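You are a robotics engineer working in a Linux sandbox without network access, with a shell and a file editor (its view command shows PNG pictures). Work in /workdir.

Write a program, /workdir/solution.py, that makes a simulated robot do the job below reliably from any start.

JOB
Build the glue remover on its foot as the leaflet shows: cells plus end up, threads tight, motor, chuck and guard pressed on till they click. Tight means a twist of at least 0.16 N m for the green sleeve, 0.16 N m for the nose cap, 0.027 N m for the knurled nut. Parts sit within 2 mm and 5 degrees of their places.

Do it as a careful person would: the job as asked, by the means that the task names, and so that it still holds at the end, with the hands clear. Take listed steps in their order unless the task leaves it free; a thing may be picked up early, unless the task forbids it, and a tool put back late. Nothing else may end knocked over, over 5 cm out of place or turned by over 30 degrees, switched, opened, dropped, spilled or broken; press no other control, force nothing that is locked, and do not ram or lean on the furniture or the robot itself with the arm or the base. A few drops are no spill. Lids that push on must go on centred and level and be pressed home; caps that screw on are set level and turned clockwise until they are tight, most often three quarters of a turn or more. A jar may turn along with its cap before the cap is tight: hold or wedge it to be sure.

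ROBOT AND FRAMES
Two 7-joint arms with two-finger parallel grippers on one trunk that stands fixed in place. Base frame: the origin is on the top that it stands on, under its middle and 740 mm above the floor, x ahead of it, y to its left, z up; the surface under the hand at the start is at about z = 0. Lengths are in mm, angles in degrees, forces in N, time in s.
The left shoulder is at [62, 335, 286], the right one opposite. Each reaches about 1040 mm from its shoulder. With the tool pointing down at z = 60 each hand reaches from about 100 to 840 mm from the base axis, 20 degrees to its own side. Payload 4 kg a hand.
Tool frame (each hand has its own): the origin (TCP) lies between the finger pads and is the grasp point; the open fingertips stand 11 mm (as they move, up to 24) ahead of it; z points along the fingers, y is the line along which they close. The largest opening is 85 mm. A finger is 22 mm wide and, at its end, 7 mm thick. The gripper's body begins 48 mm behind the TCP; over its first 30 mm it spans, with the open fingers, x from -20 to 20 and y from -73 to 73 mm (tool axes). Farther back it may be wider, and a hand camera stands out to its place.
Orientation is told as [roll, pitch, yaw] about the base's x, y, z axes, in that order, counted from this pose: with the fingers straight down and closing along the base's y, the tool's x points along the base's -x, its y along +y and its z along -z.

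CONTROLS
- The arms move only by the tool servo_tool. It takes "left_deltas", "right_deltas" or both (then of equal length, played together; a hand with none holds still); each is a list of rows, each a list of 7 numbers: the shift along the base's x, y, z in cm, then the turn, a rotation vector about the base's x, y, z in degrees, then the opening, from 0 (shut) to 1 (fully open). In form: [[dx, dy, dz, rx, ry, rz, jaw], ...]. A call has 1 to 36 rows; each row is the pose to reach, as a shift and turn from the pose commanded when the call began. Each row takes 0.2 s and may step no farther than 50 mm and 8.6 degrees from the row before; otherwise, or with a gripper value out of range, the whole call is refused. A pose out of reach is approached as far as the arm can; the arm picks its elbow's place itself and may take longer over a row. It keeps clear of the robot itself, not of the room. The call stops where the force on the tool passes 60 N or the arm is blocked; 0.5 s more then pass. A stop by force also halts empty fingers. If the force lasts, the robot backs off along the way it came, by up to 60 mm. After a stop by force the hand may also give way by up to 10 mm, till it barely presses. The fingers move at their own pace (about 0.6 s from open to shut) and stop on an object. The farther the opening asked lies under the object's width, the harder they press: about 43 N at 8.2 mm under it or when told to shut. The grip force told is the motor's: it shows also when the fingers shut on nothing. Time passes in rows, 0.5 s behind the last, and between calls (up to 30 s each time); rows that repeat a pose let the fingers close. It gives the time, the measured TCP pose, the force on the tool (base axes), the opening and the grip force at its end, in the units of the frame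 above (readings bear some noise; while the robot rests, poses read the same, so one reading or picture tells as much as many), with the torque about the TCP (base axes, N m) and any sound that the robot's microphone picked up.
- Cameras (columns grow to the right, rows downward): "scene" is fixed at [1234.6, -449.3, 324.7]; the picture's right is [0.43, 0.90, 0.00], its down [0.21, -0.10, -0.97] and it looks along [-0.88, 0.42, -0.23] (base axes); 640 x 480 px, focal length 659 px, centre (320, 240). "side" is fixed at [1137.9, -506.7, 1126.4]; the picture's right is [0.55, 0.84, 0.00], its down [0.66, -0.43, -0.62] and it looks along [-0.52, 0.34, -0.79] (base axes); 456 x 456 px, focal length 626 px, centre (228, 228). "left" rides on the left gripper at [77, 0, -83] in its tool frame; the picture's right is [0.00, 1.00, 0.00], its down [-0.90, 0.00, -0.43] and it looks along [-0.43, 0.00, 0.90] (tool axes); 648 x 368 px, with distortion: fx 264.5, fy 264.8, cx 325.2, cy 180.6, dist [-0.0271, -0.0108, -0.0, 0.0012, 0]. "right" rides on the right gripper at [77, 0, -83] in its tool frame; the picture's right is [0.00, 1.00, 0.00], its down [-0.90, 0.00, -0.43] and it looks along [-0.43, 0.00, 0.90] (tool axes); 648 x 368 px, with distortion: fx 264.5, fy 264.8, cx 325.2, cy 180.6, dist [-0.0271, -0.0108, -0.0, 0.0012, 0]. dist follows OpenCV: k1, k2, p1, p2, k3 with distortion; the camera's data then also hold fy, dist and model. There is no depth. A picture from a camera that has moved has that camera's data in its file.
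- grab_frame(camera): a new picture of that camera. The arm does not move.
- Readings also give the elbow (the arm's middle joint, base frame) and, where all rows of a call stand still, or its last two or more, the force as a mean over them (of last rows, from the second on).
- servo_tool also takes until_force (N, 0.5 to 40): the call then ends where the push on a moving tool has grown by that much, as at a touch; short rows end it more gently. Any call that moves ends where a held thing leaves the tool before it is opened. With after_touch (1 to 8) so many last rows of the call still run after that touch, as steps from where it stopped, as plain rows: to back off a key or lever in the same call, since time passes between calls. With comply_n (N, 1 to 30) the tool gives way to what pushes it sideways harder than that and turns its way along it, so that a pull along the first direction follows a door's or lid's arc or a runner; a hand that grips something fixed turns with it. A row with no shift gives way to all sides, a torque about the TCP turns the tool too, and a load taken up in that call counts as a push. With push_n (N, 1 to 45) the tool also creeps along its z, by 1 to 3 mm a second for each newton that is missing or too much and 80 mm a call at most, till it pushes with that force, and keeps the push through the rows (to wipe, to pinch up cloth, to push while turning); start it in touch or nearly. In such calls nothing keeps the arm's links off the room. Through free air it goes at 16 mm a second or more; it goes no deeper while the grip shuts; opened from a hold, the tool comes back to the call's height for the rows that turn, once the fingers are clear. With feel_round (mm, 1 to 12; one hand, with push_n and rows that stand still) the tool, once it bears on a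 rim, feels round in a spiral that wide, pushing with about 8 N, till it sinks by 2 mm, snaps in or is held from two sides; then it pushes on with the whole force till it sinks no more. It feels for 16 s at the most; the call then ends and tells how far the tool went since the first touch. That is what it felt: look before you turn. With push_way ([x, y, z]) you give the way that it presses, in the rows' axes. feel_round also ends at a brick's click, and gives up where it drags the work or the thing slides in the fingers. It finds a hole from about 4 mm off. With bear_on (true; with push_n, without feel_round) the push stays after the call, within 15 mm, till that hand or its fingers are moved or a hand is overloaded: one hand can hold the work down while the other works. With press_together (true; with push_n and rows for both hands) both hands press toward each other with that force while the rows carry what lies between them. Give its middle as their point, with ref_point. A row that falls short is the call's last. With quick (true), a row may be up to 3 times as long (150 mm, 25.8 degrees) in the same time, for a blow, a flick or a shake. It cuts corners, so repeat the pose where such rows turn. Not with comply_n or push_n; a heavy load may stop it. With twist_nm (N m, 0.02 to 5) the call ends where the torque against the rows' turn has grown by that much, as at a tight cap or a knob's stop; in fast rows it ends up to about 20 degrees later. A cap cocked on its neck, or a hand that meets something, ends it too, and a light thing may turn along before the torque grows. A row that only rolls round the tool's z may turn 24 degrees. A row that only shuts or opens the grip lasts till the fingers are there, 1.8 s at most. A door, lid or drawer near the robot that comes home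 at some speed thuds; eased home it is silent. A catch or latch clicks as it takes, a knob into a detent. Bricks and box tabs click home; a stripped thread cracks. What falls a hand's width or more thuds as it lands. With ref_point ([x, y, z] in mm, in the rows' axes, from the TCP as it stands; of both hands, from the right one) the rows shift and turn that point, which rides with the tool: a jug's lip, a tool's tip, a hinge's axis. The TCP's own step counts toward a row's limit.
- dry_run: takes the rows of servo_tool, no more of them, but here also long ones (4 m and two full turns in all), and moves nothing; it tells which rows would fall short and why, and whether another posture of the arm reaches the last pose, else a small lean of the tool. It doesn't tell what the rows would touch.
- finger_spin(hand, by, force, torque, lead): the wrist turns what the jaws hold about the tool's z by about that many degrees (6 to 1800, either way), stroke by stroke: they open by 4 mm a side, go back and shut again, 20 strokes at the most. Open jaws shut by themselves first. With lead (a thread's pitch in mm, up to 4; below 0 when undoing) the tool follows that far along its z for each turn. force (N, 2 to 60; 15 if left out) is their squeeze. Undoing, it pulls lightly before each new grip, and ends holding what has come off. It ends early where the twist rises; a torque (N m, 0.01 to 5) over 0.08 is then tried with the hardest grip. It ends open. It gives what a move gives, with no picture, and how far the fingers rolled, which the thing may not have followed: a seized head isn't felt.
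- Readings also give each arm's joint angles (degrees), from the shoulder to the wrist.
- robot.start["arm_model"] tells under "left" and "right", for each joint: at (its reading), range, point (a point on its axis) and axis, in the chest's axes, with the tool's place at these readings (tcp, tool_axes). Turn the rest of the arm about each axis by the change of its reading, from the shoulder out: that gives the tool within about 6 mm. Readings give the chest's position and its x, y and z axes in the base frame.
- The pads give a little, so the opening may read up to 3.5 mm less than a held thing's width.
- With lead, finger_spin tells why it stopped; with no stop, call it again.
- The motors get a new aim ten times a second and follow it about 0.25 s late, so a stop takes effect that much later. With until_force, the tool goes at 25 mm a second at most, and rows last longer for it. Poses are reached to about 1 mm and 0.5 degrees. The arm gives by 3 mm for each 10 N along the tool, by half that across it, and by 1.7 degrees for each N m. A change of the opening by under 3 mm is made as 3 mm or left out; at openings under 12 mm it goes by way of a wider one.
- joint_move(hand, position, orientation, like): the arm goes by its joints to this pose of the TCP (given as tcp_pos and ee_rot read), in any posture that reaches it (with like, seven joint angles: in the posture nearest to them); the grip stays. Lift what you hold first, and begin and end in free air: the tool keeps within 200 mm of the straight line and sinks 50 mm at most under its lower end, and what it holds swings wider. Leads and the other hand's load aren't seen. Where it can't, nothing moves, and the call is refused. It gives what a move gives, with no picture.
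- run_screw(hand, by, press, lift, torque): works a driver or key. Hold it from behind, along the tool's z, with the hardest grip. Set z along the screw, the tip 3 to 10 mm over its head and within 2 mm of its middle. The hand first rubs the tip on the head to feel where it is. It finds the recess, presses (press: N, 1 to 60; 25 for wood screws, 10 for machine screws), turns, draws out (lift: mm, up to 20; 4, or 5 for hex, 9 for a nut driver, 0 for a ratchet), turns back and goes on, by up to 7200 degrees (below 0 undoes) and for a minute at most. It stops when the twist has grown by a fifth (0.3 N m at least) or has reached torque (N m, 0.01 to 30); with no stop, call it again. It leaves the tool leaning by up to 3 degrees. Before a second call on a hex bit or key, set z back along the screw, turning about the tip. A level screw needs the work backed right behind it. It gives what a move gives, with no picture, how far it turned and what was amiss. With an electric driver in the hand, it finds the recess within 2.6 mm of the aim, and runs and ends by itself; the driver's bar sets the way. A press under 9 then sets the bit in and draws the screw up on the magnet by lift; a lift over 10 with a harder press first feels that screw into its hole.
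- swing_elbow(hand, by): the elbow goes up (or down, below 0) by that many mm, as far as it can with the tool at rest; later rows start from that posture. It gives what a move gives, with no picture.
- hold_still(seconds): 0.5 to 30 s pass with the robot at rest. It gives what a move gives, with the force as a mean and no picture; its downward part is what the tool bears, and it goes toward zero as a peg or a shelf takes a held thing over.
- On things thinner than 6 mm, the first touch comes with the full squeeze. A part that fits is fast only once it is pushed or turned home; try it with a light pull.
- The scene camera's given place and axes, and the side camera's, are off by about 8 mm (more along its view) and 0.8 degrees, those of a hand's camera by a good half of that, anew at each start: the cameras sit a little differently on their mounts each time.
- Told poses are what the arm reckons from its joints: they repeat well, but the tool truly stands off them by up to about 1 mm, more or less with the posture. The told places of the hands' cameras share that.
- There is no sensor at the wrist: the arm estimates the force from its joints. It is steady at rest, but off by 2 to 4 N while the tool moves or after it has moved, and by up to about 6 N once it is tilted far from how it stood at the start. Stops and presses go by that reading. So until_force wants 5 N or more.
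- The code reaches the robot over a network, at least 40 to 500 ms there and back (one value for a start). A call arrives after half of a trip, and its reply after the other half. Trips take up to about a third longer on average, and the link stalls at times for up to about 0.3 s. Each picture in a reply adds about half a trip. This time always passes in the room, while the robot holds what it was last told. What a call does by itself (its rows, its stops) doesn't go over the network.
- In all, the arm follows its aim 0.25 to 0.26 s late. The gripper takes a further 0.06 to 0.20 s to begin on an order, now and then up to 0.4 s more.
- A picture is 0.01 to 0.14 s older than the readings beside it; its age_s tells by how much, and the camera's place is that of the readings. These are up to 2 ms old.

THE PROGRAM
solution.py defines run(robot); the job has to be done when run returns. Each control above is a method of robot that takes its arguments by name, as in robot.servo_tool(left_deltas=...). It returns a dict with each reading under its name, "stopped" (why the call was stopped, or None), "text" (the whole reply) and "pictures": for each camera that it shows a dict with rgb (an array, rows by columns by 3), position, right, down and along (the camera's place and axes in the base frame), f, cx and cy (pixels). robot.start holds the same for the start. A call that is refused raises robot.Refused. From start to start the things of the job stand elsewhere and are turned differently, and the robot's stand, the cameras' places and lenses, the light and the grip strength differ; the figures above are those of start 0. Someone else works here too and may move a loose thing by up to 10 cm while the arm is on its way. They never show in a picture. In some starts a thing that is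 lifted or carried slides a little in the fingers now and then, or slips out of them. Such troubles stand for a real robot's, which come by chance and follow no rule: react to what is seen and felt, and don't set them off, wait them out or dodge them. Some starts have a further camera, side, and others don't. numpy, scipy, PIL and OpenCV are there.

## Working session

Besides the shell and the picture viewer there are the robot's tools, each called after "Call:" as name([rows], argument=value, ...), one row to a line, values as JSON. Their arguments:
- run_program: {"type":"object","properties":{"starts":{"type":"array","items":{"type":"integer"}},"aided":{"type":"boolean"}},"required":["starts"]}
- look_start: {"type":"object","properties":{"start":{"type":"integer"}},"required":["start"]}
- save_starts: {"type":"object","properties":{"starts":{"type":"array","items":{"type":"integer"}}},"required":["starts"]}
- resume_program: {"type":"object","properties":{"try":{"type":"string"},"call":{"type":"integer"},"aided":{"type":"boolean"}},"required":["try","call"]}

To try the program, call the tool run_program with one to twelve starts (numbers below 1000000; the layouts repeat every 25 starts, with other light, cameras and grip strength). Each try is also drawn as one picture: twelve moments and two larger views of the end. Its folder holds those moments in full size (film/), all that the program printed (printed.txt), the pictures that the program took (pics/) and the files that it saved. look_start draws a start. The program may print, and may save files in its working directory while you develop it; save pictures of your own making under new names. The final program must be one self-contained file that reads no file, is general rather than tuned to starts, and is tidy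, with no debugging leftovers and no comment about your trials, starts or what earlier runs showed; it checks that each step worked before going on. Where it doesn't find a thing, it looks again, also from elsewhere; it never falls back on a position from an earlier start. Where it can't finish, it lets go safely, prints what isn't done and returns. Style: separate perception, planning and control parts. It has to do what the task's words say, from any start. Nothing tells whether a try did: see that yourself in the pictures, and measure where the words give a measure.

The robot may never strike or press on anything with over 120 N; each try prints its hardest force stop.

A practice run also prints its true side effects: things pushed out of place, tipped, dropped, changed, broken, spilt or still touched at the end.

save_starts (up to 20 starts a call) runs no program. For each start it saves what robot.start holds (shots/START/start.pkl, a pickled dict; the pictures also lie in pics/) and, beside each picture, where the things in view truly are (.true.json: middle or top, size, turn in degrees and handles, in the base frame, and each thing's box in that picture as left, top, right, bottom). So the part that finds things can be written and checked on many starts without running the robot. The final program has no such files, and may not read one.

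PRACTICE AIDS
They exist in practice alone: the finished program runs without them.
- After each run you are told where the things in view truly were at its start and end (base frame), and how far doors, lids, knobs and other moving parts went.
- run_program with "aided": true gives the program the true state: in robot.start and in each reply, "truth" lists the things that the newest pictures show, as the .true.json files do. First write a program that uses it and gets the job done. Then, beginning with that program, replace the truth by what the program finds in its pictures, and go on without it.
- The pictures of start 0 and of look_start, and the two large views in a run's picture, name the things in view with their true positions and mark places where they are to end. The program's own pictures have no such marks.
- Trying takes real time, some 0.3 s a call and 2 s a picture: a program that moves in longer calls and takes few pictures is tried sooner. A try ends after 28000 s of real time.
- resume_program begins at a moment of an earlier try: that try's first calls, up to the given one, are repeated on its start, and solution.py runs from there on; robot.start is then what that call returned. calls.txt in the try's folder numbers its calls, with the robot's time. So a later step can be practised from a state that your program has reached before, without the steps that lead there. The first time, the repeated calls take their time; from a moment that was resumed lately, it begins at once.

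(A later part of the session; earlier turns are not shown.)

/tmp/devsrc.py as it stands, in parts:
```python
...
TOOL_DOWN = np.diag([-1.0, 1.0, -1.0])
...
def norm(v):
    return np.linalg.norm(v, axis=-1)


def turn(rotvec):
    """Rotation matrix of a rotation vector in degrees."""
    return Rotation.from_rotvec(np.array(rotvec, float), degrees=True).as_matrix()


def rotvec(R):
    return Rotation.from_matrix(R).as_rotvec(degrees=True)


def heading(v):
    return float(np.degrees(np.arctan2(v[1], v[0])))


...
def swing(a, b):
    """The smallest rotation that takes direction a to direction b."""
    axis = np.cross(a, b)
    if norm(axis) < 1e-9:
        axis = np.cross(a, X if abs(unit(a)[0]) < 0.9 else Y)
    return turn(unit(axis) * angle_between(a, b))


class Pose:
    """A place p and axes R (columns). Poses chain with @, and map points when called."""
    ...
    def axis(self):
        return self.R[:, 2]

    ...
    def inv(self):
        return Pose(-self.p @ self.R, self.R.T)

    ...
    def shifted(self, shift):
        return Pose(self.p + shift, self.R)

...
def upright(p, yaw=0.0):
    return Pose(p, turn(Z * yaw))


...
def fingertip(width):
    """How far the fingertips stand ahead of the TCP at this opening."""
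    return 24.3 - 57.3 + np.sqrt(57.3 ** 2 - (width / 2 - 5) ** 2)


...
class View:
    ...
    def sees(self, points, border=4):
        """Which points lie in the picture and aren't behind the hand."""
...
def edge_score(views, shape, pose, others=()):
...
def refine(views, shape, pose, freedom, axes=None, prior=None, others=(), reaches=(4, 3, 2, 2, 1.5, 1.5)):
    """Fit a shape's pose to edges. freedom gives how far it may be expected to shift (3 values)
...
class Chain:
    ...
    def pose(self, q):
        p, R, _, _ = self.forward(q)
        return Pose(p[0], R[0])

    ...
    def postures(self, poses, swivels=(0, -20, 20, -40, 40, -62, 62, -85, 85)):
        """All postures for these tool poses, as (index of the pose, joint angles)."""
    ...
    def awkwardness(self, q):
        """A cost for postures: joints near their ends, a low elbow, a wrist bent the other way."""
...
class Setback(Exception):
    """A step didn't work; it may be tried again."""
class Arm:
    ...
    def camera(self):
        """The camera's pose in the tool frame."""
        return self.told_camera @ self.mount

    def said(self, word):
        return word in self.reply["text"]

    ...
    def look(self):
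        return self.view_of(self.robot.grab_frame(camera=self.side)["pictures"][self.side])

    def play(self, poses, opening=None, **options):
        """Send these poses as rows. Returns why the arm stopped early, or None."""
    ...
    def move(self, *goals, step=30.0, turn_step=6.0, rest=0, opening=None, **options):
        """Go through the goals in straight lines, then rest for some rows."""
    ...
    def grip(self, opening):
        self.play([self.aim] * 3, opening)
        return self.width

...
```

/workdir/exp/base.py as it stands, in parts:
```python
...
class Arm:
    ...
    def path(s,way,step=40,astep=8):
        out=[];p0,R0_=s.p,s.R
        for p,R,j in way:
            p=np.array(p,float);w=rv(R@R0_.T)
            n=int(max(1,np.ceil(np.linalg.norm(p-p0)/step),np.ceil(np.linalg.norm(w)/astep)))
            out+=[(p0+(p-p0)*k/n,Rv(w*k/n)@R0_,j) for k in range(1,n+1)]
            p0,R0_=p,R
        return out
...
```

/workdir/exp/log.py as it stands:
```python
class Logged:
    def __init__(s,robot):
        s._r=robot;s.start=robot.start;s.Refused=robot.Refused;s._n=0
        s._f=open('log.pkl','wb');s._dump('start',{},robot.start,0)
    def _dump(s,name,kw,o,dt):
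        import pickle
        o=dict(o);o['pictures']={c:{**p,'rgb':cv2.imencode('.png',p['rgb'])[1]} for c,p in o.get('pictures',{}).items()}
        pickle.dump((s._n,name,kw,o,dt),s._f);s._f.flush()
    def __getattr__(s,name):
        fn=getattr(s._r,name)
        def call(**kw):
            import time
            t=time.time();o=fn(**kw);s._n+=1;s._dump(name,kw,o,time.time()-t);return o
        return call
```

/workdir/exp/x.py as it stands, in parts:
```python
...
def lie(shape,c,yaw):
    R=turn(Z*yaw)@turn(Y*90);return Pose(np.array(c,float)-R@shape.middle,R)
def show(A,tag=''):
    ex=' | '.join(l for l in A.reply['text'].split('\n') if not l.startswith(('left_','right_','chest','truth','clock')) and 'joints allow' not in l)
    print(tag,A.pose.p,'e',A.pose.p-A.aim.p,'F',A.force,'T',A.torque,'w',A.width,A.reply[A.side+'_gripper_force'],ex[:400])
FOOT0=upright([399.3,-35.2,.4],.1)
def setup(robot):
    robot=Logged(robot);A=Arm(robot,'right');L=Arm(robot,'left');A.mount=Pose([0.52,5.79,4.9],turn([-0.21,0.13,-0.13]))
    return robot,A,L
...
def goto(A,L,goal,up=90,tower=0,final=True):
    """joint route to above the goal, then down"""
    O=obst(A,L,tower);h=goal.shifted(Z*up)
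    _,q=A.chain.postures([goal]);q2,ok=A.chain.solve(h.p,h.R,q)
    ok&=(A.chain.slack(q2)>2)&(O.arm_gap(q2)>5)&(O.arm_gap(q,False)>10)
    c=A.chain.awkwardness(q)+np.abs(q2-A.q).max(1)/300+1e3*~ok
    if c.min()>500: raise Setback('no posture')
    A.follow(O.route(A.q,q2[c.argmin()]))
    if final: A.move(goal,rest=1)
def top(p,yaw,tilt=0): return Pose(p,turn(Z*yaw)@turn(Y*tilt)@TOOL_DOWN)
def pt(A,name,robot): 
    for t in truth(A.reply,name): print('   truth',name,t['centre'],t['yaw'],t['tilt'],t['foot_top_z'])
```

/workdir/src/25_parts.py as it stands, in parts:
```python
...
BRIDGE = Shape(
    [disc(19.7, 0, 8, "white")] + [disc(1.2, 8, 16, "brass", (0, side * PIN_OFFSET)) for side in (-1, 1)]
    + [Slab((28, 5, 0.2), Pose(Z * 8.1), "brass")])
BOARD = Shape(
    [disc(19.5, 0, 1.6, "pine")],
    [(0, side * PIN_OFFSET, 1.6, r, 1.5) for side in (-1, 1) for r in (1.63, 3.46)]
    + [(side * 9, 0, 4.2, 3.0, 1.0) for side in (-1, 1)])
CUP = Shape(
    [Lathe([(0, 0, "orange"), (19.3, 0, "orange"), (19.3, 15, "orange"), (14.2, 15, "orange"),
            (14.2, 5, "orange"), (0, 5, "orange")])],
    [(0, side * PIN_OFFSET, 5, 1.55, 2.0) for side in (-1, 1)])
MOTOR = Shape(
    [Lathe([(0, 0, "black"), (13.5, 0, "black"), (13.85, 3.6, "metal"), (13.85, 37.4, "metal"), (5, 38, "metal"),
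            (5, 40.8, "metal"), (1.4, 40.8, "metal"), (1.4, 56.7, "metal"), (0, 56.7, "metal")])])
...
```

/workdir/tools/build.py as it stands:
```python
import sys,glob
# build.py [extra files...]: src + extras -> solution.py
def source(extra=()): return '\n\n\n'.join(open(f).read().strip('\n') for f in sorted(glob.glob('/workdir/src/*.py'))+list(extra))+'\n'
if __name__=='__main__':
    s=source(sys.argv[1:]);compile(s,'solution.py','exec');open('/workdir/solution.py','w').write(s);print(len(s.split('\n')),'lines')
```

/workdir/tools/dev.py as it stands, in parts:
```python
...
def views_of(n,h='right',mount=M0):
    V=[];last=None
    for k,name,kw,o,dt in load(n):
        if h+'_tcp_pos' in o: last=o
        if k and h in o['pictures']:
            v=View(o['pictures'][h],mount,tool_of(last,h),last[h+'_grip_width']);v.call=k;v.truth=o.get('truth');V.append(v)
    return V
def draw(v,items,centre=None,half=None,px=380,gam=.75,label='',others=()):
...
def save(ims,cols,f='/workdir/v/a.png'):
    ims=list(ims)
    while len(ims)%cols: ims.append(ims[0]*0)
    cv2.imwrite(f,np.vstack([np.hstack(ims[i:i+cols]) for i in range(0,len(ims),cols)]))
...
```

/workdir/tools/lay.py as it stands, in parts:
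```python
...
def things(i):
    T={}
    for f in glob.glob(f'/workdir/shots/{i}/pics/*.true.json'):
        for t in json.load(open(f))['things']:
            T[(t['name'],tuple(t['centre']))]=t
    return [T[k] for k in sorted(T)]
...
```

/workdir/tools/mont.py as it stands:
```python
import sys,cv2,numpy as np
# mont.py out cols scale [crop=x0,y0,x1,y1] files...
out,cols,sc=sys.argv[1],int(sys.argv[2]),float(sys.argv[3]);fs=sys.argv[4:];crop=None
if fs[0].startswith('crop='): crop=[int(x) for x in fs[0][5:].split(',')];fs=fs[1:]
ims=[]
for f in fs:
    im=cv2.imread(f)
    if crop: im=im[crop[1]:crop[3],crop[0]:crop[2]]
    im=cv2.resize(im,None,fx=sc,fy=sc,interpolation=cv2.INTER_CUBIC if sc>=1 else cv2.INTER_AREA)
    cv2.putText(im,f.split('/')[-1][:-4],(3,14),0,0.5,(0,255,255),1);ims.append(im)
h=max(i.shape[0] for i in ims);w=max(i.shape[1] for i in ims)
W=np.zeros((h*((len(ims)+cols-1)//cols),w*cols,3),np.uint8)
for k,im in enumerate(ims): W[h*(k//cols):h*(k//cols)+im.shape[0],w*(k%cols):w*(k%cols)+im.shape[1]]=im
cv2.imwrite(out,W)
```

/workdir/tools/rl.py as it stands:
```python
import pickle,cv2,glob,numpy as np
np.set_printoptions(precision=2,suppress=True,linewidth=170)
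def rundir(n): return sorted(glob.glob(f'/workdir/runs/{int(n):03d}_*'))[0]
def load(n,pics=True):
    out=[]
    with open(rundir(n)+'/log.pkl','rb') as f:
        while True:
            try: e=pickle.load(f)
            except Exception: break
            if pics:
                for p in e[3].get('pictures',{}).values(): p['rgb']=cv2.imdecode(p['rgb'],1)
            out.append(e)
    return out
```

```bash
cd /workdir; cat runs/008_start0/printed.txt; ls runs/008_start0 runs/008_start0/pics runs/008_start0/film | head -80
```

```text
tip 85 10.3 [ 400.  -249.9   10.9] e [0. 0. 0.] F [ 1.  -2.2  2.3] T [0.51 0.2  0.02] w 85.0 0.0 stopped in row 8 (right hand): the force on the tool changed by as much as was asked; the commanded pose now lies on the row's line, as far along as the tool got
tip 40 22.3 [ 400.  -250.    22.5] e [0. 0. 0.] F [ 1.1 -1.8  0.6] T [ 0.22  0.23 -0.08] w 40.6 0.2 stopped in row 7 (right hand): the force on the tool changed by as much as was asked; the commanded pose now lies on the row's line, as far along as the tool got
tip 18 24.2 [ 400.3 -250.3   24. ] e [0. 0. 0.] F [ 0.4 -0.2  0.3] T [ 0.05 -0.05  0.  ] w 18.3 0.1 stopped in row 9 (right hand): the force on the tool changed by as much as was asked; the commanded pose now lies on the row's line, as far along as the tool got
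tip 0 24.1 [ 400.2 -249.5   24.1] e [0. 0. 0.] F [ 0.7  0.  -0.2] T [ 0.12  0.16 -0.14] w 0.0 30.4 stopped in row 7 (right hand): the force on the tool changed by as much as was asked; the commanded pose now lies on the row's line, as far along as the tool got
cell (304.7, -209.0, 0.3)
at [ 303.8 -208.8   47.6] e [-0.93  0.19 -0.4 ] F [-1.  -0.3  0.2] T [ 0.17 -0.05 -0.1 ] w 45.6 0.0 
shut [ 303.9 -208.9   47.8] e [-0.83  0.09 -0.2 ] F [ 0.2 -0.7  1. ] T [ 0.3   0.06 -0.12] w 17.9 42.8 
held (-1.0, -0.1, 47.5) (-0.5, -0.1, 47.5)
foot (399.9, -35.5, -0.1)
hover [408.7 -35.1  81.4] e [-0.3   0.08 -0.3 ] F [ 0.7 -2.3 -1. ] T [ 0.39  0.16 -0.09] w 17.9 42.7 
down [409.  -34.8  65.6] e [0. 0. 0.] F [-0.4 -1.9  1. ] T [0.43 0.12 0.03] w 17.9 42.8 stopped in row 11 (right hand): the force on the tool changed by as much as was asked; the commanded pose now lies on the row's line, as far along as the tool got
cell bottom (410.0, -34.8, 18.1)
up [409.2 -35.5 125.8] e [ 0.2 -0.7  0.2] F [ 1.  -1.1 -1.4] T [0.21 0.26 0.15] w 29.6 0.0 
   truth purple cell [349.0, 24.0, 18.0] -151.0 0 [0.0, 35.0]
   truth purple cell [410.0, -35.0, 36.0] 15.0 0 [18.0, 53.0]
cell (348.5, 23.9, 0.3)
at [348.   23.6  47.4] e [-0.52 -0.28 -0.6 ] F [-0.5 -1.  -1.7] T [ 0.18 -0.08  0.08] w 44.9 0.0 
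shut [348.2  23.6  47.6] e [-0.32 -0.28 -0.4 ] F [-0.3 -1.  -1.5] T [ 0.13 -0.07  0.07] w 17.9 42.8 
held (-0.4, 0.1, 47.3) (-0.8, -0.3, 47.3)
foot (399.7, -35.5, 0.1)
hover [389.8 -35.1  81.5] e [ 0.2   0.12 -0.2 ] F [ 1.4 -0.4  0. ] T [ 0.13  0.31 -0.12] w 17.9 43.4 
down [389.3 -34.9  65.8] e [0. 0. 0.] F [ 0.5 -0.4 -0.1] T [ 0.08 -0.02 -0.1 ] w 17.9 43.2 stopped in row 11 (right hand): the force on the tool changed by as much as was asked; the commanded pose now lies on the row's line, as far along as the tool got
cell bottom (389.8, -34.7, 18.5)
up [389.5 -35.4 125.9] e [ 0.2 -0.5  0.1] F [ 1.  -0.9 -0.3] T [ 0.07  0.11 -0.03] w 29.6 0.2 
   truth purple cell [391.0, -35.0, 36.0] -171.0 0 [18.0, 53.0]
   truth purple cell [410.0, -35.0, 36.0] 15.0 0 [18.0, 53.0]
[0 0 0 0 0 0 0 0 1 1 1 1 1 1 1 1 2 2 2 2 2 2 2 2 2 3 3 3 3 3 3 3 3 3 0 0 0 0 0 0 0 0 1 1 1 1 1 1 1 1 2 2 2 2 2 2 2 3 3 3 3 3 3 3 0 0 0 0 1 1 1 1 1 2 2 2 2 2 2 3 3 3 3 3
 3 0 0 0 0 0 0 1 1 1 1 1 1 2 2 2 2 3 3 3 3 3]
bridge (87.7, 157.6, 0.2) 36.46255498184875
at [ 87.6 157.5  24.3] e [-0.11 -0.08 -0.2 ] F [ 0.7 -2.2 -1.4] T [ 0.34  0.23 -0.05] w 60.8 0.1 
shut [ 87.6 157.6  24.8] e [-0.11  0.02  0.3 ] F [ 1.1 -2.2 -0.5] T [ 0.37  0.25 -0.11] w 39.4 42.9 
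held (0.1, 0.1, 24.6) (-0.0, -0.5, 24.6) [0.29 0.69 0.31]
hover [399.6 -35.6  84.8] e [-0.24 -0.79 -0.2 ] F [ 1.6  0.4 -0.9] T [0.08 0.18 0.22] w 39.4 42.3 
down [400.3 -35.1  76.7] e [0. 0. 0.] F [ 0.8 -1.3  0. ] T [0.43 0.04 0.12] w 39.4 43.4 stopped in row 7 (right hand): the force on the tool changed by as much as was asked; the commanded pose now lies on the row's line, as far along as the tool got
bridge bottom (399.8, -35.5, 52.1)
up [399.8 -34.7 127. ] e [-0.5  0.4  0.3] F [ 2.  -1.1 -0.1] T [ 0.39  0.36 -0.02] w 55.0 0.0 
   truth contact bridge [400.0, -36.0, 57.0] -180.0 9 [46.0, 69.0]
runs/008_start0:
calls.txt
film
film.png
log.pkl
pics
printed.txt
solution.py

runs/008_start0/film:
00_0s.png
01_12s.png
02_18s.png
03_30s.png
04_42s.png
05_47s.png
06_59s.png
07_65s.png
08_76s.png
09_96s.png
10_107s.png
11_117s.png

runs/008_start0/pics:
000_left.json
000_left.png
000_right.json
000_right.png
000_scene.json
000_scene.png
000_side.json
000_side.png
024_right.json
024_right.png
027_right.json
027_right.png
030_right.json
030_right.png
033_right.json
033_right.png
037_right.json
037_right.png
041_right.json
041_right.png
042_side.json
042_side.png
047_right.json
047_right.png
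050_right.json
050_right.png
052_right.json
052_right.png
056_right.json
056_right.png
060_right.json
060_right.png
063_right.json
063_right.png
064_side.json
064_side.png
068_right.json
068_right.png
072_right.json
072_right.png
077_right.json
077_right.png
080_right.json
080_right.png
083_right.json
083_right.png
087_right.json
087_right.png
089_right.json
089_right.png
093_right.json
093_right.png
095_right.json
095_right.png
```

View /workdir/start0/pics/000_scene.png

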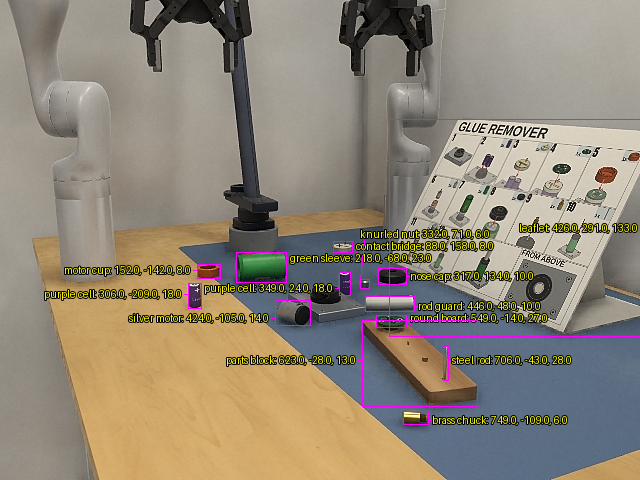

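```bash
cd /workdir; P=runs/008_start0/pics; python3 tools/mont.py v/a.png 2 1.5 crop=125,0,525,300 $P/068_right.png $P/072_right.png $P/087_right.png $P/089_right.png $P/093_right.png $P/095_right.png
```

```text
(no output)
```

View /workdir/v/a.png

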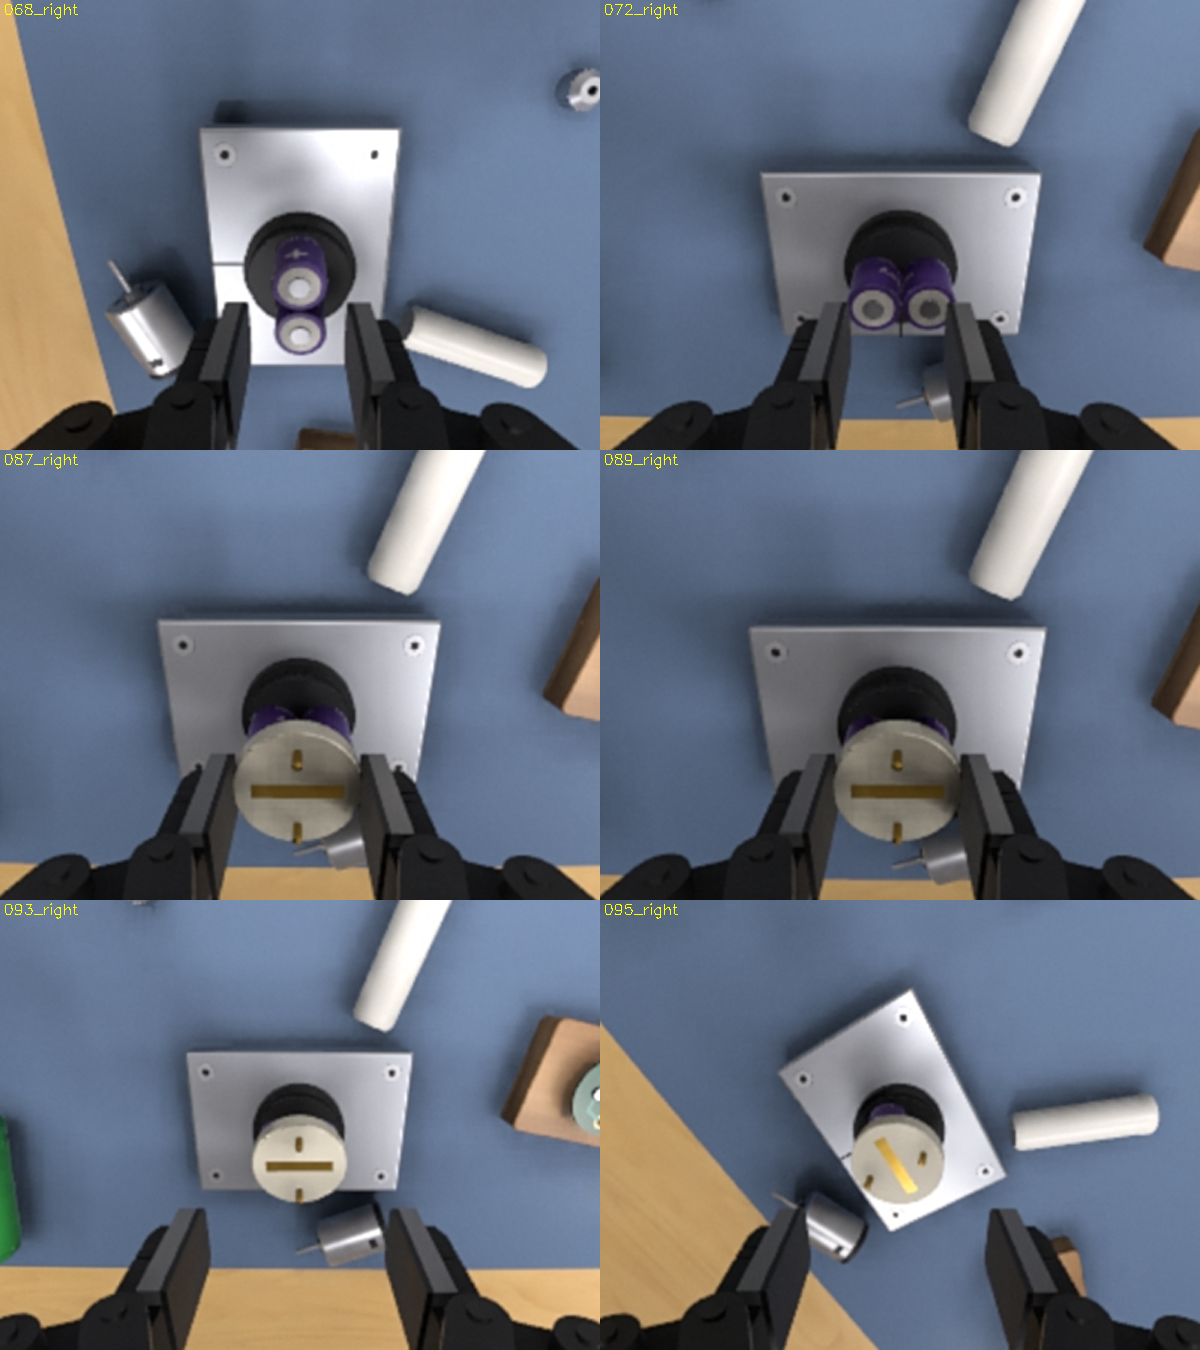

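```bash
cd /workdir; ls -la v pics | head -60; ls runs/003_start0/pics runs/004_start0/pics | grep png | tr '\n' ' '; ls runs/007_start0/pics | grep png | tr '\n' ' '
```

```text
pics:
total 8
drwxr-xr-x  2 agent agent 4096 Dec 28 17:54 .
drwxr-xr-x 10 agent agent 4096 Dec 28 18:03 ..

v:
total 3260
drwxr-xr-x  2 agent agent    4096 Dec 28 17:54 .
drwxr-xr-x 10 agent agent    4096 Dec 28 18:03 ..
-rw-r--r--  1 agent agent 1643399 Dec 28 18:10 a.png
-rw-r--r--  1 agent agent 1682318 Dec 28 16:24 b.png
000_left.png 000_right.png 000_scene.png 000_side.png 005_right.png 009_right.png 014_right.png 018_right.png 023_right.png 027_right.png 032_right.png 035_right.png 041_right.png 044_right.png 050_right.png 054_right.png 066_right.png 070_right.png 075_right.png 078_right.png 083_right.png 087_right.png 092_right.png 095_right.png 100_right.png 104_right.png 109_right.png 112_right.png 117_right.png 121_right.png 126_right.png 129_right.png 134_right.png 137_right.png 142_right.png 145_right.png 150_right.png 153_right.png ls: cannot access 'runs/003_start0/pics': No such file or directory
ls: cannot access 'runs/004_start0/pics': No such file or directory
```

View /workdir/runs/008_start0/film.png

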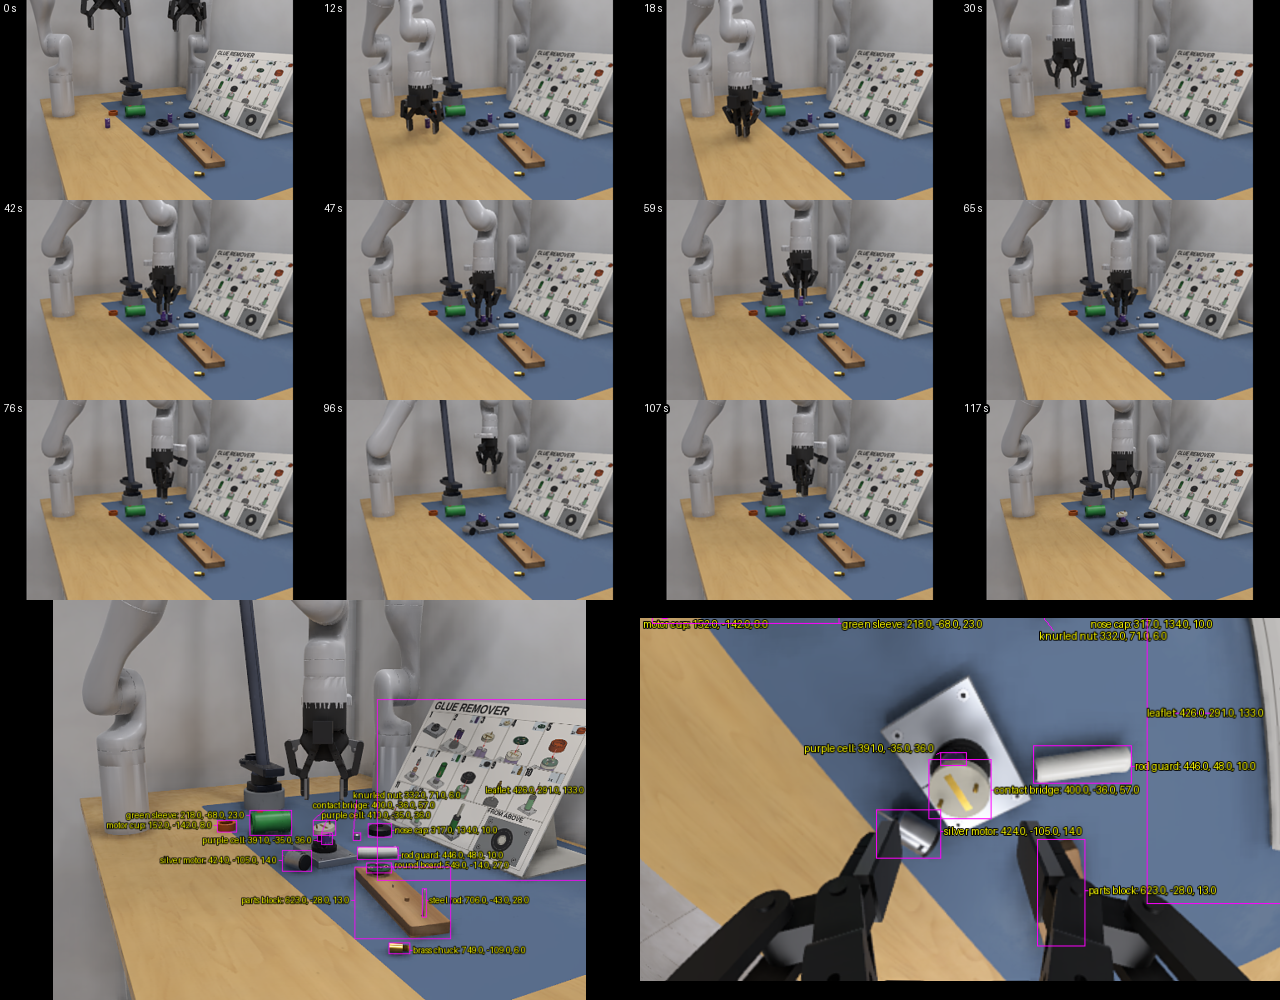

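```bash
cd /workdir; cat > /tmp/t.py <<'E'
exec(open('/workdir/tools/dev.py').read())
V=views_of(8);print([v.call for v in V])
vs=V[-2:]
F=upright([399.7,-35.5,0],0)
for t in ([9,0,0],[-9,0,0],[0,9,0],[0,-9,0]):
    p=Pose([400,-36,49],turn(t))
    q=refine(vs,BRIDGE,p,[2,2,2,9,9,3],reaches=(5,4,3,2,2,1.5,1.5));print(q,rotvec(q.R),edge_score(vs,BRIDGE,q))
ims=[draw(v,[(BRIDGE,q)],half=35) for v in vs]
W=views_of(7)
b=upright([87.7,157.6,0],36)
for v in W:
    if v.sees(b(BRIDGE.middle)[None])[0] and norm(v.camera.p-b.p)<220: ims.append(draw(v,[],b(BRIDGE.middle),28,label=str(v.call)))
save(ims,3)
E
python3 /tmp/t.py
```

```text
[19, 22, 24, 27, 30, 33, 38, 41, 43, 46, 49, 52, 56, 59, 63, 66, 68, 71, 73, 76, 78]
(399.8, -35.4, 49.2) [9.85 0.05 0.62] 0.7445560009828094
(399.8, -35.4, 49.2) [9.79 0.04 0.63] 0.7447511689445581
(399.8, -35.4, 49.2) [9.82 0.09 0.63] 0.7441723835561521
(399.8, -35.4, 49.2) [9.82 0.03 0.63] 0.7444051100908838
```

View /workdir/v/a.png

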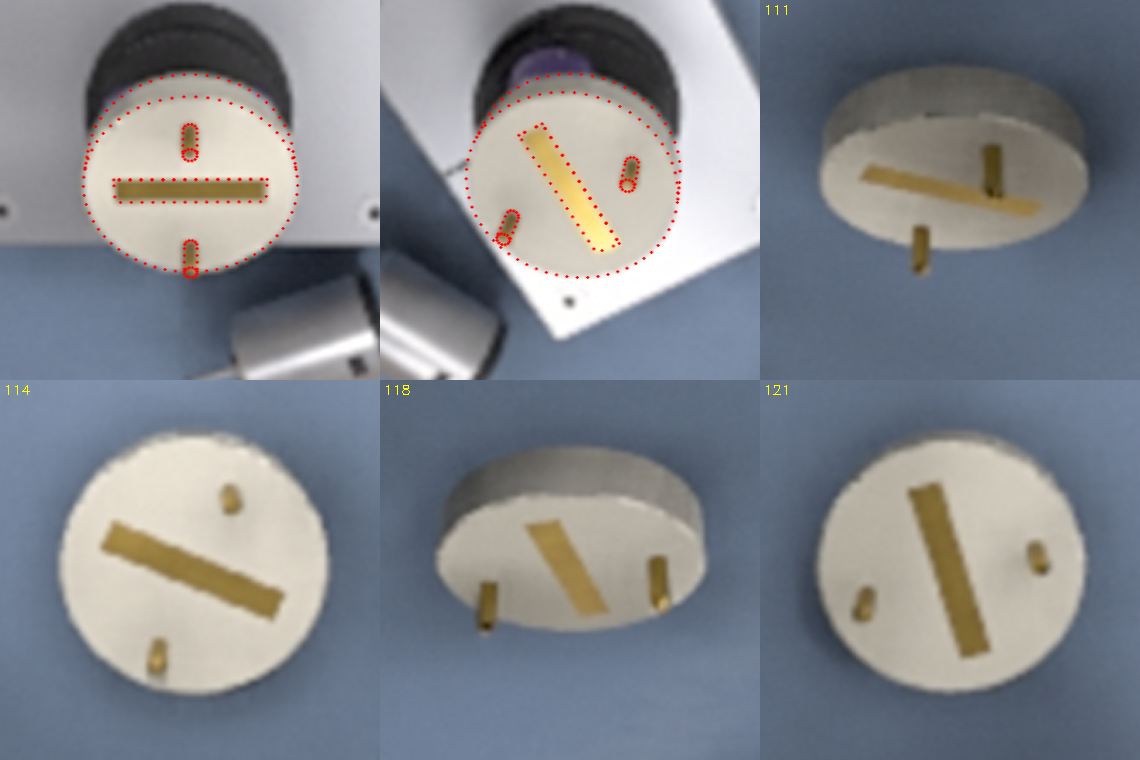

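```bash
cd /workdir; tail -22 runs/008_start0/calls.txt | cut -c1-220; python3 - <<'E'
import sys;sys.path.insert(0,'tools')
from lay import things
for t in things(0): print(t)
E
```

```text
57 76.1 s joint_move
58 77.4 s servo_tool
59 77.5 s grab_frame
60 79.3 s servo_tool
61 89.7 s joint_move
62 91.1 s servo_tool
63 91.3 s grab_frame
64 92.4 s servo_tool
65 94.1 s servo_tool
66 94.2 s grab_frame
67 96.2 s servo_tool
68 96.3 s grab_frame
69 106.8 s joint_move
70 108.2 s servo_tool
71 108.4 s grab_frame
72 110.6 s servo_tool
73 110.7 s grab_frame
74 112.2 s servo_tool
75 113.5 s servo_tool
76 113.7 s grab_frame
77 116.6 s servo_tool
78 116.7 s grab_frame
{'name': 'brass chuck', 'centre': [749.0, -109.0, 6.0], 'size': [12.0, 12.0, 24.0], 'yaw': 58.0, 'tilt': 90, 'foot_top_z': [0.0, 12.0]}
{'name': 'contact bridge', 'centre': [88.0, 158.0, 8.0], 'size': [40.0, 40.0, 16.0], 'yaw': 36.0, 'tilt': 0, 'foot_top_z': [0.0, 16.0], 'box': [367, -138, 403, -105]}
{'name': 'green sleeve', 'centre': [218.0, -68.0, 23.0], 'size': [46.0, 46.0, 78.0], 'yaw': -100.0, 'tilt': 90, 'foot_top_z': [0.0, 46.0], 'box': [165, -35, 242, 20]}
{'name': 'knurled nut', 'centre': [332.0, 71.0, 6.0], 'size': [14.0, 14.0, 12.0], 'yaw': 109.0, 'tilt': 0, 'foot_top_z': [0.0, 12.0], 'box': [309, 78, 319, 89]}
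{'name': 'leaflet', 'centre': [426.0, 291.0, 133.0], 'size': [420.0, 193.0, 265.0], 'yaw': 2.0, 'tilt': 0, 'foot_top_z': [0.0, 265.0], 'box': [378, -121, 668, 332]}
{'name': 'motor cup', 'centre': [152.0, -142.0, 8.0], 'size': [39.0, 39.0, 15.0], 'yaw': -91.0, 'tilt': 0, 'foot_top_z': [0.0, 15.0], 'box': [127, -82, 168, -39]}
{'name': 'nose cap', 'centre': [317.0, 134.0, 10.0], 'size': [48.0, 48.0, 19.0], 'yaw': -33.0, 'tilt': 0, 'foot_top_z': [0.0, 19.0], 'box': [340, 55, 373, 89]}
{'name': 'parts block', 'centre': [623.0, -28.0, 13.0], 'size': [220.0, 56.0, 25.0], 'yaw': -11.0, 'tilt': 0, 'foot_top_z': [0.0, 25.0], 'box': [250, 187, 288, 283]}
{'name': 'purple cell', 'centre': [306.0, -209.0, 18.0], 'size': [18.0, 18.0, 35.0], 'yaw': 15.0, 'tilt': 0, 'foot_top_z': [0.0, 35.0], 'box': [111, 60, 137, 76]}
{'name': 'purple cell', 'centre': [349.0, 24.0, 18.0], 'size': [18.0, 18.0, 35.0], 'yaw': -151.0, 'tilt': 0, 'foot_top_z': [0.0, 35.0], 'box': [275, 89, 291, 103]}
{'name': 'rod guard', 'centre': [446.0, 48.0, 10.0], 'size': [21.0, 20.0, 70.0], 'yaw': -21.0, 'tilt': 90, 'foot_top_z': [0.0, 20.0], 'box': [281, 143, 324, 167]}
{'name': 'round board', 'centre': [549.0, -14.0, 27.0], 'size': [39.0, 39.0, 4.0], 'yaw': -11.0, 'tilt': 0, 'foot_top_z': [25.0, 29.0], 'box': [258, 201, 281, 221]}
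{'name': 'silver motor', 'centre': [424.0, -105.0, 14.0], 'size': [28.0, 28.0, 57.0], 'yaw': -158.0, 'tilt': 90, 'foot_top_z': [0.0, 28.0], 'box': [198, 127, 225, 163]}
{'name': 'steel rod', 'centre': [706.0, -43.0, 28.0], 'size': [3.0, 3.0, 50.0], 'yaw': -11.0, 'tilt': 2, 'foot_top_z': [3.0, 53.0]}
```

```bash
cd /workdir; cat >> exp/x.py <<'E'
def nudge(A,goal,tol=.2,n=4):
    for k in range(n):
        e=goal.p-A.pose.p
        if norm(e[:2])<tol: break
        A.move(A.aim.shifted(e*.8),rest=2)
    print('   nudged',k,goal.p-A.pose.p)
def feel(A,push=12,r=3,**kw):
    t=A.reply['clock'];A.play([A.aim]*3,push_n=push,feel_round=r,**kw);show(A,'feel %.1fs'%(A.reply['clock']-t))
def inspect(A,shape,pose,name,free=[2,2,2,9,9,3],h=None):
    vs=[];p=pose.p+[0,0,h or shape.high[2]+55];y0=heading(-A.aim.R[:,0])
    for dy in(0,50):
        A.move(top(p,y0+dy*(1 if A.q[6]>0 else -1)),rest=2);vs.append(A.look())
    q=refine(vs,shape,pose,free,reaches=(5,4,3,2,2,1.5,1.5));print('inspect',name,q,'tilt',rotvec(swing(Z,q.axis)),'yaw',round(q.yaw,1),edge_score(vs,shape,q));A.play([A.aim]);pt(A,name,None);return q
E
cat > exp/e7.py <<'E'
def run(robot):
    robot,A,L=setup(robot);A.opening=0
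    show(A,'start');feel(A,12,3);print('bridge bottom',A.pose.p[2]-24.6);A.look()
    A.grip(48);A.move(A.aim.shifted(Z*30))
    br=inspect(A,BRIDGE,FOOT0@upright([0,0,48],0),'contact bridge')
    below=br;z0=br.p[2]+8
    for name,shape,p,hz,op in(('round board',BOARD,upright([549,-14,25.2],-11),22.3-2,55),('motor cup',CUP,upright([151.5,-142.4,.2],-91),22.3+3,55)):
        g=top(p.p+Z*hz,p.yaw if shape is BOARD else p.yaw+180-180);A.grip(op);goto(A,L,g.shifted(Z*30),tower=50);v=A.look();p=refine([v],shape,p,[2,2,.01,.01,.01,3]);print(name,p,p.yaw,edge_score([v],shape,p))
        g=top(p.p+Z*hz,p.yaw);A.move(g,rest=1);show(A,'at');A.grip(0);show(A,'shut');A.look();held=A.pose.inv()@p
        A.move(A.aim.shifted(Z*100),rest=1);v=A.look();h=v.tool.inv()@refine([v],shape,v.tool@held,[1,1,.01,1,1,2],v.tool.R);print('held',held,h,rotvec(h.R@held.R.T));held=h
        seat=upright([*below.p[:2],br.p[2]+17.5],below.yaw);g=seat@held.inv();goto(A,L,g.shifted(Z*55),20,50);v=A.look()
        b2=refine([v],BRIDGE if shape is BOARD else BOARD,below,[1,1,.01,.01,.01,2],others=[(shape,v.tool@held)]);print('target',b2,b2.yaw)
        seat=upright([*b2.p[:2],br.p[2]+17.5],b2.yaw);g=seat@held.inv();A.move(g,rest=1);nudge(A,g);A.look()
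        A.move(A.aim.shifted(-Z*12),step=1,until_force=5);show(A,'down');print('bottom',A.pose@held);A.look()
        if (A.pose@held).p[2]>br.p[2]+14: feel(A,9,2);print('bottom',A.pose@held);A.look()
        A.grip(48);A.move(A.aim.shifted(Z*30))
        below=inspect(A,shape,upright([*b2.p[:2],z0],b2.yaw),name);z0=below.p[2]+1.6
    robot.grab_frame(camera='scene')
E
python3 tools/build.py exp/log.py exp/x.py exp/e7.py
```

```text
886 lines
```

Call:
resume_program(try="008_start0", call=72, aided=true)

```text
start 0: the program crashed; ended at 111 s after 0 calls; force stops 0; side effects: gs bridge is still touched; picture: runs/009_start0/film.png
truly, at the start (base frame, mm): purple cell middle [349.0, 24.0, 18.0], turned -151.0 degrees; purple cell middle [306.0, -209.0, 18.0], turned 15.0 degrees; contact bridge middle [88.0, 158.0, 8.0], turned 36.0 degrees; round board middle [549.0, -14.0, 27.0], turned -11.0 degrees; motor cup middle [152.0, -142.0, 8.0], turned -91.0 degrees; steel rod middle [706.0, -43.0, 28.0], turned -11.0 degrees; silver motor middle [424.0, -105.0, 14.0], turned -158.0 degrees; green sleeve middle [218.0, -68.0, 23.0], turned -100.0 degrees; nose cap middle [317.0, 134.0, 10.0], turned -33.0 degrees; brass chuck middle [749.0, -109.0, 6.0], turned 58.0 degrees; knurled nut middle [332.0, 71.0, 6.0], turned 109.0 degrees; rod guard middle [446.0, 48.0, 10.0], turned -21.0 degrees; leaflet middle [426.0, 291.0, 133.0], turned 2.0 degrees; parts block middle [623.0, -28.0, 13.0], turned -11.0 degrees
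truly, at the end (base frame, mm): purple cell middle [391.0, -35.0, 36.0], turned -171.0 degrees; purple cell middle [410.0, -35.0, 36.0], turned 15.0 degrees; contact bridge middle [400.0, -36.0, 60.0], turned -180.0 degrees; round board middle [549.0, -14.0, 27.0], turned -11.0 degrees; motor cup middle [152.0, -142.0, 8.0], turned -91.0 degrees; steel rod middle [706.0, -43.0, 28.0], turned -11.0 degrees; silver motor middle [424.0, -105.0, 14.0], turned -158.0 degrees; green sleeve middle [218.0, -68.0, 23.0], turned -100.0 degrees; nose cap middle [317.0, 134.0, 10.0], turned -33.0 degrees; brass chuck middle [749.0, -109.0, 6.0], turned 58.0 degrees; knurled nut middle [332.0, 71.0, 6.0], turned 109.0 degrees; rod guard middle [446.0, 48.0, 10.0], turned -21.0 degrees; parts block middle [623.0, -28.0, 13.0], turned -11.0 degrees; leaflet middle [426.0, 291.0, 133.0], turned 2.0 degrees
Traceback (most recent call last):
  File "solution.py", line 869, in run
    robot,A,L=setup(robot);A.opening=0
              ~~~~~^^^^^^^
  File "solution.py", line 835, in setup
    robot=Logged(robot);A=Arm(robot,'right');L=Arm(robot,'left');A.mount=Pose([0.52,5.79,4.9],turn([-0.21,0.13,-0.13]))
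                          ~~~^^^^^^^^^^^^^^^
  File "solution.py", line 726, in __init__
    self.told_camera = self.pose.inv() @ View(robot.start["pictures"][side]).told
                                              ~~~~~~~~~~~~~~~~~~~~~~~^^^^^^
KeyError: 'right'
```

```bash
cd /workdir; python3 - <<'E'
s=open('exp/log.py').read()
s=s.replace("        s._f=open","""        if 'right_tcp_pos' not in s.start: s.start={**s.start,**robot.hold_still(seconds=.5)}
        if not {'left','right','scene'}<=set(s.start.get('pictures',{})):
            s.start=dict(s.start);s.start['pictures']={c:robot.grab_frame(camera=c)['pictures'][c] for c in('left','right','scene')}
        s._f=open""")
open('exp/log.py','w').write(s)
E
python3 tools/build.py exp/log.py exp/x.py exp/e7.py
```

```text
889 lines
```

Call:
resume_program(try="008_start0", call=72, aided=true)

```text
start 0: the program crashed; ended at 170 s after 39 calls; force stops 0; side effects: none; picture: runs/010_start0/film.png
truly, at the start (base frame, mm): purple cell middle [349.0, 24.0, 18.0], turned -151.0 degrees; purple cell middle [306.0, -209.0, 18.0], turned 15.0 degrees; contact bridge middle [88.0, 158.0, 8.0], turned 36.0 degrees; round board middle [549.0, -14.0, 27.0], turned -11.0 degrees; motor cup middle [152.0, -142.0, 8.0], turned -91.0 degrees; steel rod middle [706.0, -43.0, 28.0], turned -11.0 degrees; silver motor middle [424.0, -105.0, 14.0], turned -158.0 degrees; green sleeve middle [218.0, -68.0, 23.0], turned -100.0 degrees; nose cap middle [317.0, 134.0, 10.0], turned -33.0 degrees; brass chuck middle [749.0, -109.0, 6.0], turned 58.0 degrees; knurled nut middle [332.0, 71.0, 6.0], turned 109.0 degrees; rod guard middle [446.0, 48.0, 10.0], turned -21.0 degrees; leaflet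 middle [426.0, 291.0, 133.0], turned 2.0 degrees; parts block middle [623.0, -28.0, 13.0], turned -11.0 degrees
truly, at the end (base frame, mm): purple cell middle [390.0, -35.0, 36.0], turned -168.0 degrees; purple cell middle [409.0, -35.0, 36.0], turned 12.0 degrees; contact bridge middle [400.0, -35.0, 57.0], turned 179.0 degrees; round board middle [400.0, -35.0, 59.0], turned -1.0 degrees; motor cup middle [152.0, -142.0, 8.0], turned -91.0 degrees; steel rod middle [706.0, -44.0, 28.0], turned -11.0 degrees; silver motor middle [424.0, -105.0, 14.0], turned -158.0 degrees; green sleeve middle [218.0, -68.0, 23.0], turned -100.0 degrees; nose cap middle [317.0, 134.0, 10.0], turned -33.0 degrees; brass chuck middle [749.0, -109.0, 6.0], turned 58.0 degrees; knurled nut middle [332.0, 71.0, 6.0], turned 109.0 degrees; rod guard middle [446.0, 48.0, 10.0], turned -21.0 degrees; parts block middle [623.0, -28.0, 13.0], turned -11.0 degrees; leaflet middle [426.0, 291.0, 133.0], turned 2.0 degrees
start [400.3 -34.7  76.5] e [0. 0. 0.] F [ 0.8 -1.3  0. ] T [0.43 0.04 0.12] w 39.4 42.3 stopped in row 7 (right hand): the force on the tool changed by as much as was asked; the commanded pose now lies on the row's line, as far along as the tool got
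feel 18.1s [400.1 -33.8  73.7] e [0. 0. 0.] F [-0.9 -1.3  6.5] T [ 0.38  0.24 -0.21] w 39.4 42.4 the right tool went since the first touch: [-0.1, 0.2, -0.1]
bridge bottom 49.1
inspect contact bridge (399.3, -35.7, 48.5) tilt [0.47 0.92 0.  ] yaw -1.4 0.7423280210642893
   truth contact bridge [400.0, -35.0, 57.0] 179.0 0 [49.0, 65.0]
round board (548.4, -14.3, 25.2) -10.772343031637952 0.7971953262026423
at [548.7 -14.6  45. ] e [ 0.3  -0.32 -0.5 ] F [ 1.6 -0.1  0.4] T [ 0.22  0.07 -0.06] w 55.0 0.0 
shut [548.7 -14.5  45.3] e [ 0.3  -0.22 -0.2 ] F [ 1.6 -0.2  0.6] T [ 0.21  0.08 -0.05] w 38.6 42.8 
held (0.3, 0.2, 20.1) (-0.8, -0.6, 20.1) [ 1.07  0.25 -0.02]
target (399.6, -35.3, 48.5) -0.995180204455402
   nudged 3 [ 0.18 -0.06  0.01]
down [399.4 -34.9  78. ] e [0. 0. 0.] F [ 0.5 -0.3  0.8] T [-0.23 -0.01  0.09] w 38.6 42.4 stopped in row 12 (right hand): the force on the tool changed by as much as was asked; the commanded pose now lies on the row's line, as far along as the tool got
bottom (400.1, -35.2, 57.9)
inspect round board (399.1, -35.6, 56.8) tilt [0.1  0.99 0.  ] yaw -0.7 0.7434976905607987
   truth round board [400.0, -35.0, 59.0] -1.0 0 [57.0, 61.0]
Traceback (most recent call last):
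  File "solution.py", line 878, in run
    g=top(p.p+Z*hz,p.yaw if shape is BOARD else p.yaw+180-180);A.grip(op);goto(A,L,g.shifted(Z*30),tower=50);v=A.look();p=refine([v],shape,p,[2,2,.01,.01,.01,3]);print(name,p,p.yaw,edge_score([v],shape,p))
                                                                          ~~~~^^^^^^^^^^^^^^^^^^^^^^^^^^^^^^
  File "solution.py", line 850, in goto
    if c.min()>500: raise Setback('no posture')
       ~~~~~^^
ValueError: zero-size array to reduction operation minimum which has no identity
```

```bash
cd /workdir; tail -5 runs/010_start0/calls.txt; python3 - <<'E'
s=open('exp/x.py').read()
s=s.replace("    _,q=A.chain.postures([goal]);q2","    _,q=A.chain.postures([goal])\n    if not len(q): raise Setback('no posture')\n    q2")
s+='''
def grasp(alpha,h,roll=0,d=6,w=30):
    """tool pose in the part frame: contact at height h on the axis, d from the tips"""
    R=turn(Z*roll)@turn(Y*alpha)@TOOL_DOWN;return Pose(Z*h-R[:,2]*(fingertip(w)-d),R)
def best(A,poses):
    i,q=A.chain.postures(poses);c=A.chain.awkwardness(q)+np.abs(q-A.q).max(1)/300;k=c.argmin();print('best',i[k],q[k],c[k]);return i[k]
'''
open('exp/x.py','w').write(s)
E
cat > exp/e8.py <<'E'
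def run(robot):
    robot,A,L=setup(robot);A.grip(55)
    below=upright([399.2,-35.6,56.8],-.7)
    p=upright([151.5,-142.4,.2],-91)
    G=[grasp(a,10,r,6,38.6) for a in(-20,20) for r in(0,180)];G=G[best(A,[p@g for g in G])]
    goto(A,L,(p@G).shifted(Z*30),tower=50);v=A.look();p=refine([v],CUP,p,[2,2,.01,.01,.01,3]);print(p,p.yaw,edge_score([v],CUP,p))
    A.move(p@G,rest=1);show(A,'at');A.grip(0);show(A,'shut');A.look();held=A.pose.inv()@p
    A.move(A.aim.shifted(Z*100),rest=1);v=A.look();h=v.tool.inv()@refine([v],CUP,v.tool@held,[1,1,.01,1,1,2]);print('held',held,h,rotvec(h.R@held.R.T));held=h
    S=[upright([*below.p[:2],67],below.yaw+r) for r in(0,180)];seat=S[best(A,[s@held.inv() for s in S])];g=seat@held.inv();goto(A,L,g.shifted(Z*55),20,50);v=A.look()
    A.move(g,rest=1);nudge(A,g);A.look()
    A.move(A.aim.shifted(-Z*14),step=1,until_force=5);show(A,'down');print('bottom',A.pose@held);A.look()
    if (A.pose@held).p[2]>62: feel(A,9,2,push_way=[0,0,-1]);print('bottom',A.pose@held);A.look()
    A.grip(48);A.move(A.aim.shifted(Z*30))
    cup=inspect(A,CUP,upright([*below.p[:2],58.6],below.yaw),'motor cup')
    # motor: stand it up
    p=lie(MOTOR,[423.3,-105.4,14],-158);A.grip(45)
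    G=[grasp(a,22,r,13,27.7) for a,r in((45,180),(-45,0),(45,0),(-45,180)) if (p@grasp(a,22,r)).axis[2]<0];G=G[best(A,[p@g for g in G])]
    g=p@G;goto(A,L,g.shifted(Z*40),tower=60);v=A.look();p=refine([v],MOTOR,p,[2,2,.01,.01,.01,3]);print(p,heading(p.axis),edge_score([v],MOTOR,p))
    g=p@G;A.move(g,rest=1,until_force=8);show(A,'at');A.grip(0);show(A,'shut');A.look();held=A.pose.inv()@p
    A.move(A.aim.shifted(Z*100),rest=1);v=A.look();h=v.tool.inv()@refine([v],MOTOR,v.tool@held,[1,1,1,2,2,2]);print('held',held,h,rotvec(h.R@held.R.T));held=h
    S=[upright([430,-200,3],r) for r in range(0,360,20)];seat=S[best(A,[s@held.inv() for s in S])];g=seat@held.inv();goto(A,L,g,80,60);v=A.look();print('held',v.tool.inv()@refine([v],MOTOR,v.tool@held,[1,1,1,2,2,2]))
    A.move(A.aim.shifted(-Z*8),step=1,until_force=5);show(A,'down');print('bottom',A.pose@held);p=A.pose@held
    A.grip(40);A.move(A.aim.shifted(-A.aim.axis*50),rest=1);A.look();A.play([A.aim]);pt(A,'silver motor',robot)
    p=upright([*p.p[:2],.2]);G=[grasp(0,30,r,8,27.7) for r in range(0,360,30)];G=G[best(A,[p@g for g in G])]
    goto(A,L,(p@G).shifted(Z*40),30,tower=60);v=A.look();p=refine([v],MOTOR,p,[2,2,.01,.01,.01,.01]);print(p,edge_score([v],MOTOR,p))
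    A.move(p@G,rest=1);show(A,'at');A.grip(0);show(A,'shut');A.look();held=A.pose.inv()@p
    A.move(A.aim.shifted(Z*100),rest=1);v=A.look();h=v.tool.inv()@refine([v],MOTOR,v.tool@held,[1,1,.01,1,1,.01]);print('held',held,h,rotvec(h.R@held.R.T));held=h
    g=upright([*cup.p[:2],77],(A.pose@held).yaw)@held.inv();A.move(g.shifted(Z*25),g,rest=1);nudge(A,g);A.look()
    A.move(A.aim.shifted(-Z*20),step=1,until_force=5);show(A,'down');print('bottom',A.pose@held);A.look()
    for f in(10,18,26,34,42):
        A.play([A.aim]*8,push_n=f);show(A,'push %d'%f);print('bottom',A.pose@held);pt(A,'silver motor',robot)
        if A.said('click'): break
    A.look();A.grip(40);A.move(A.aim.shifted(Z*40));inspect(A,MOTOR,upright([*cup.p[:2],63]),'silver motor')
    robot.grab_frame(camera='scene')
E
python3 tools/build.py exp/log.py exp/x.py exp/e8.py
```

```text
107 164.4 s grab_frame
108 167.3 s servo_tool
109 167.5 s grab_frame
110 168.5 s servo_tool
111 170.0 s servo_tool
913 lines
```

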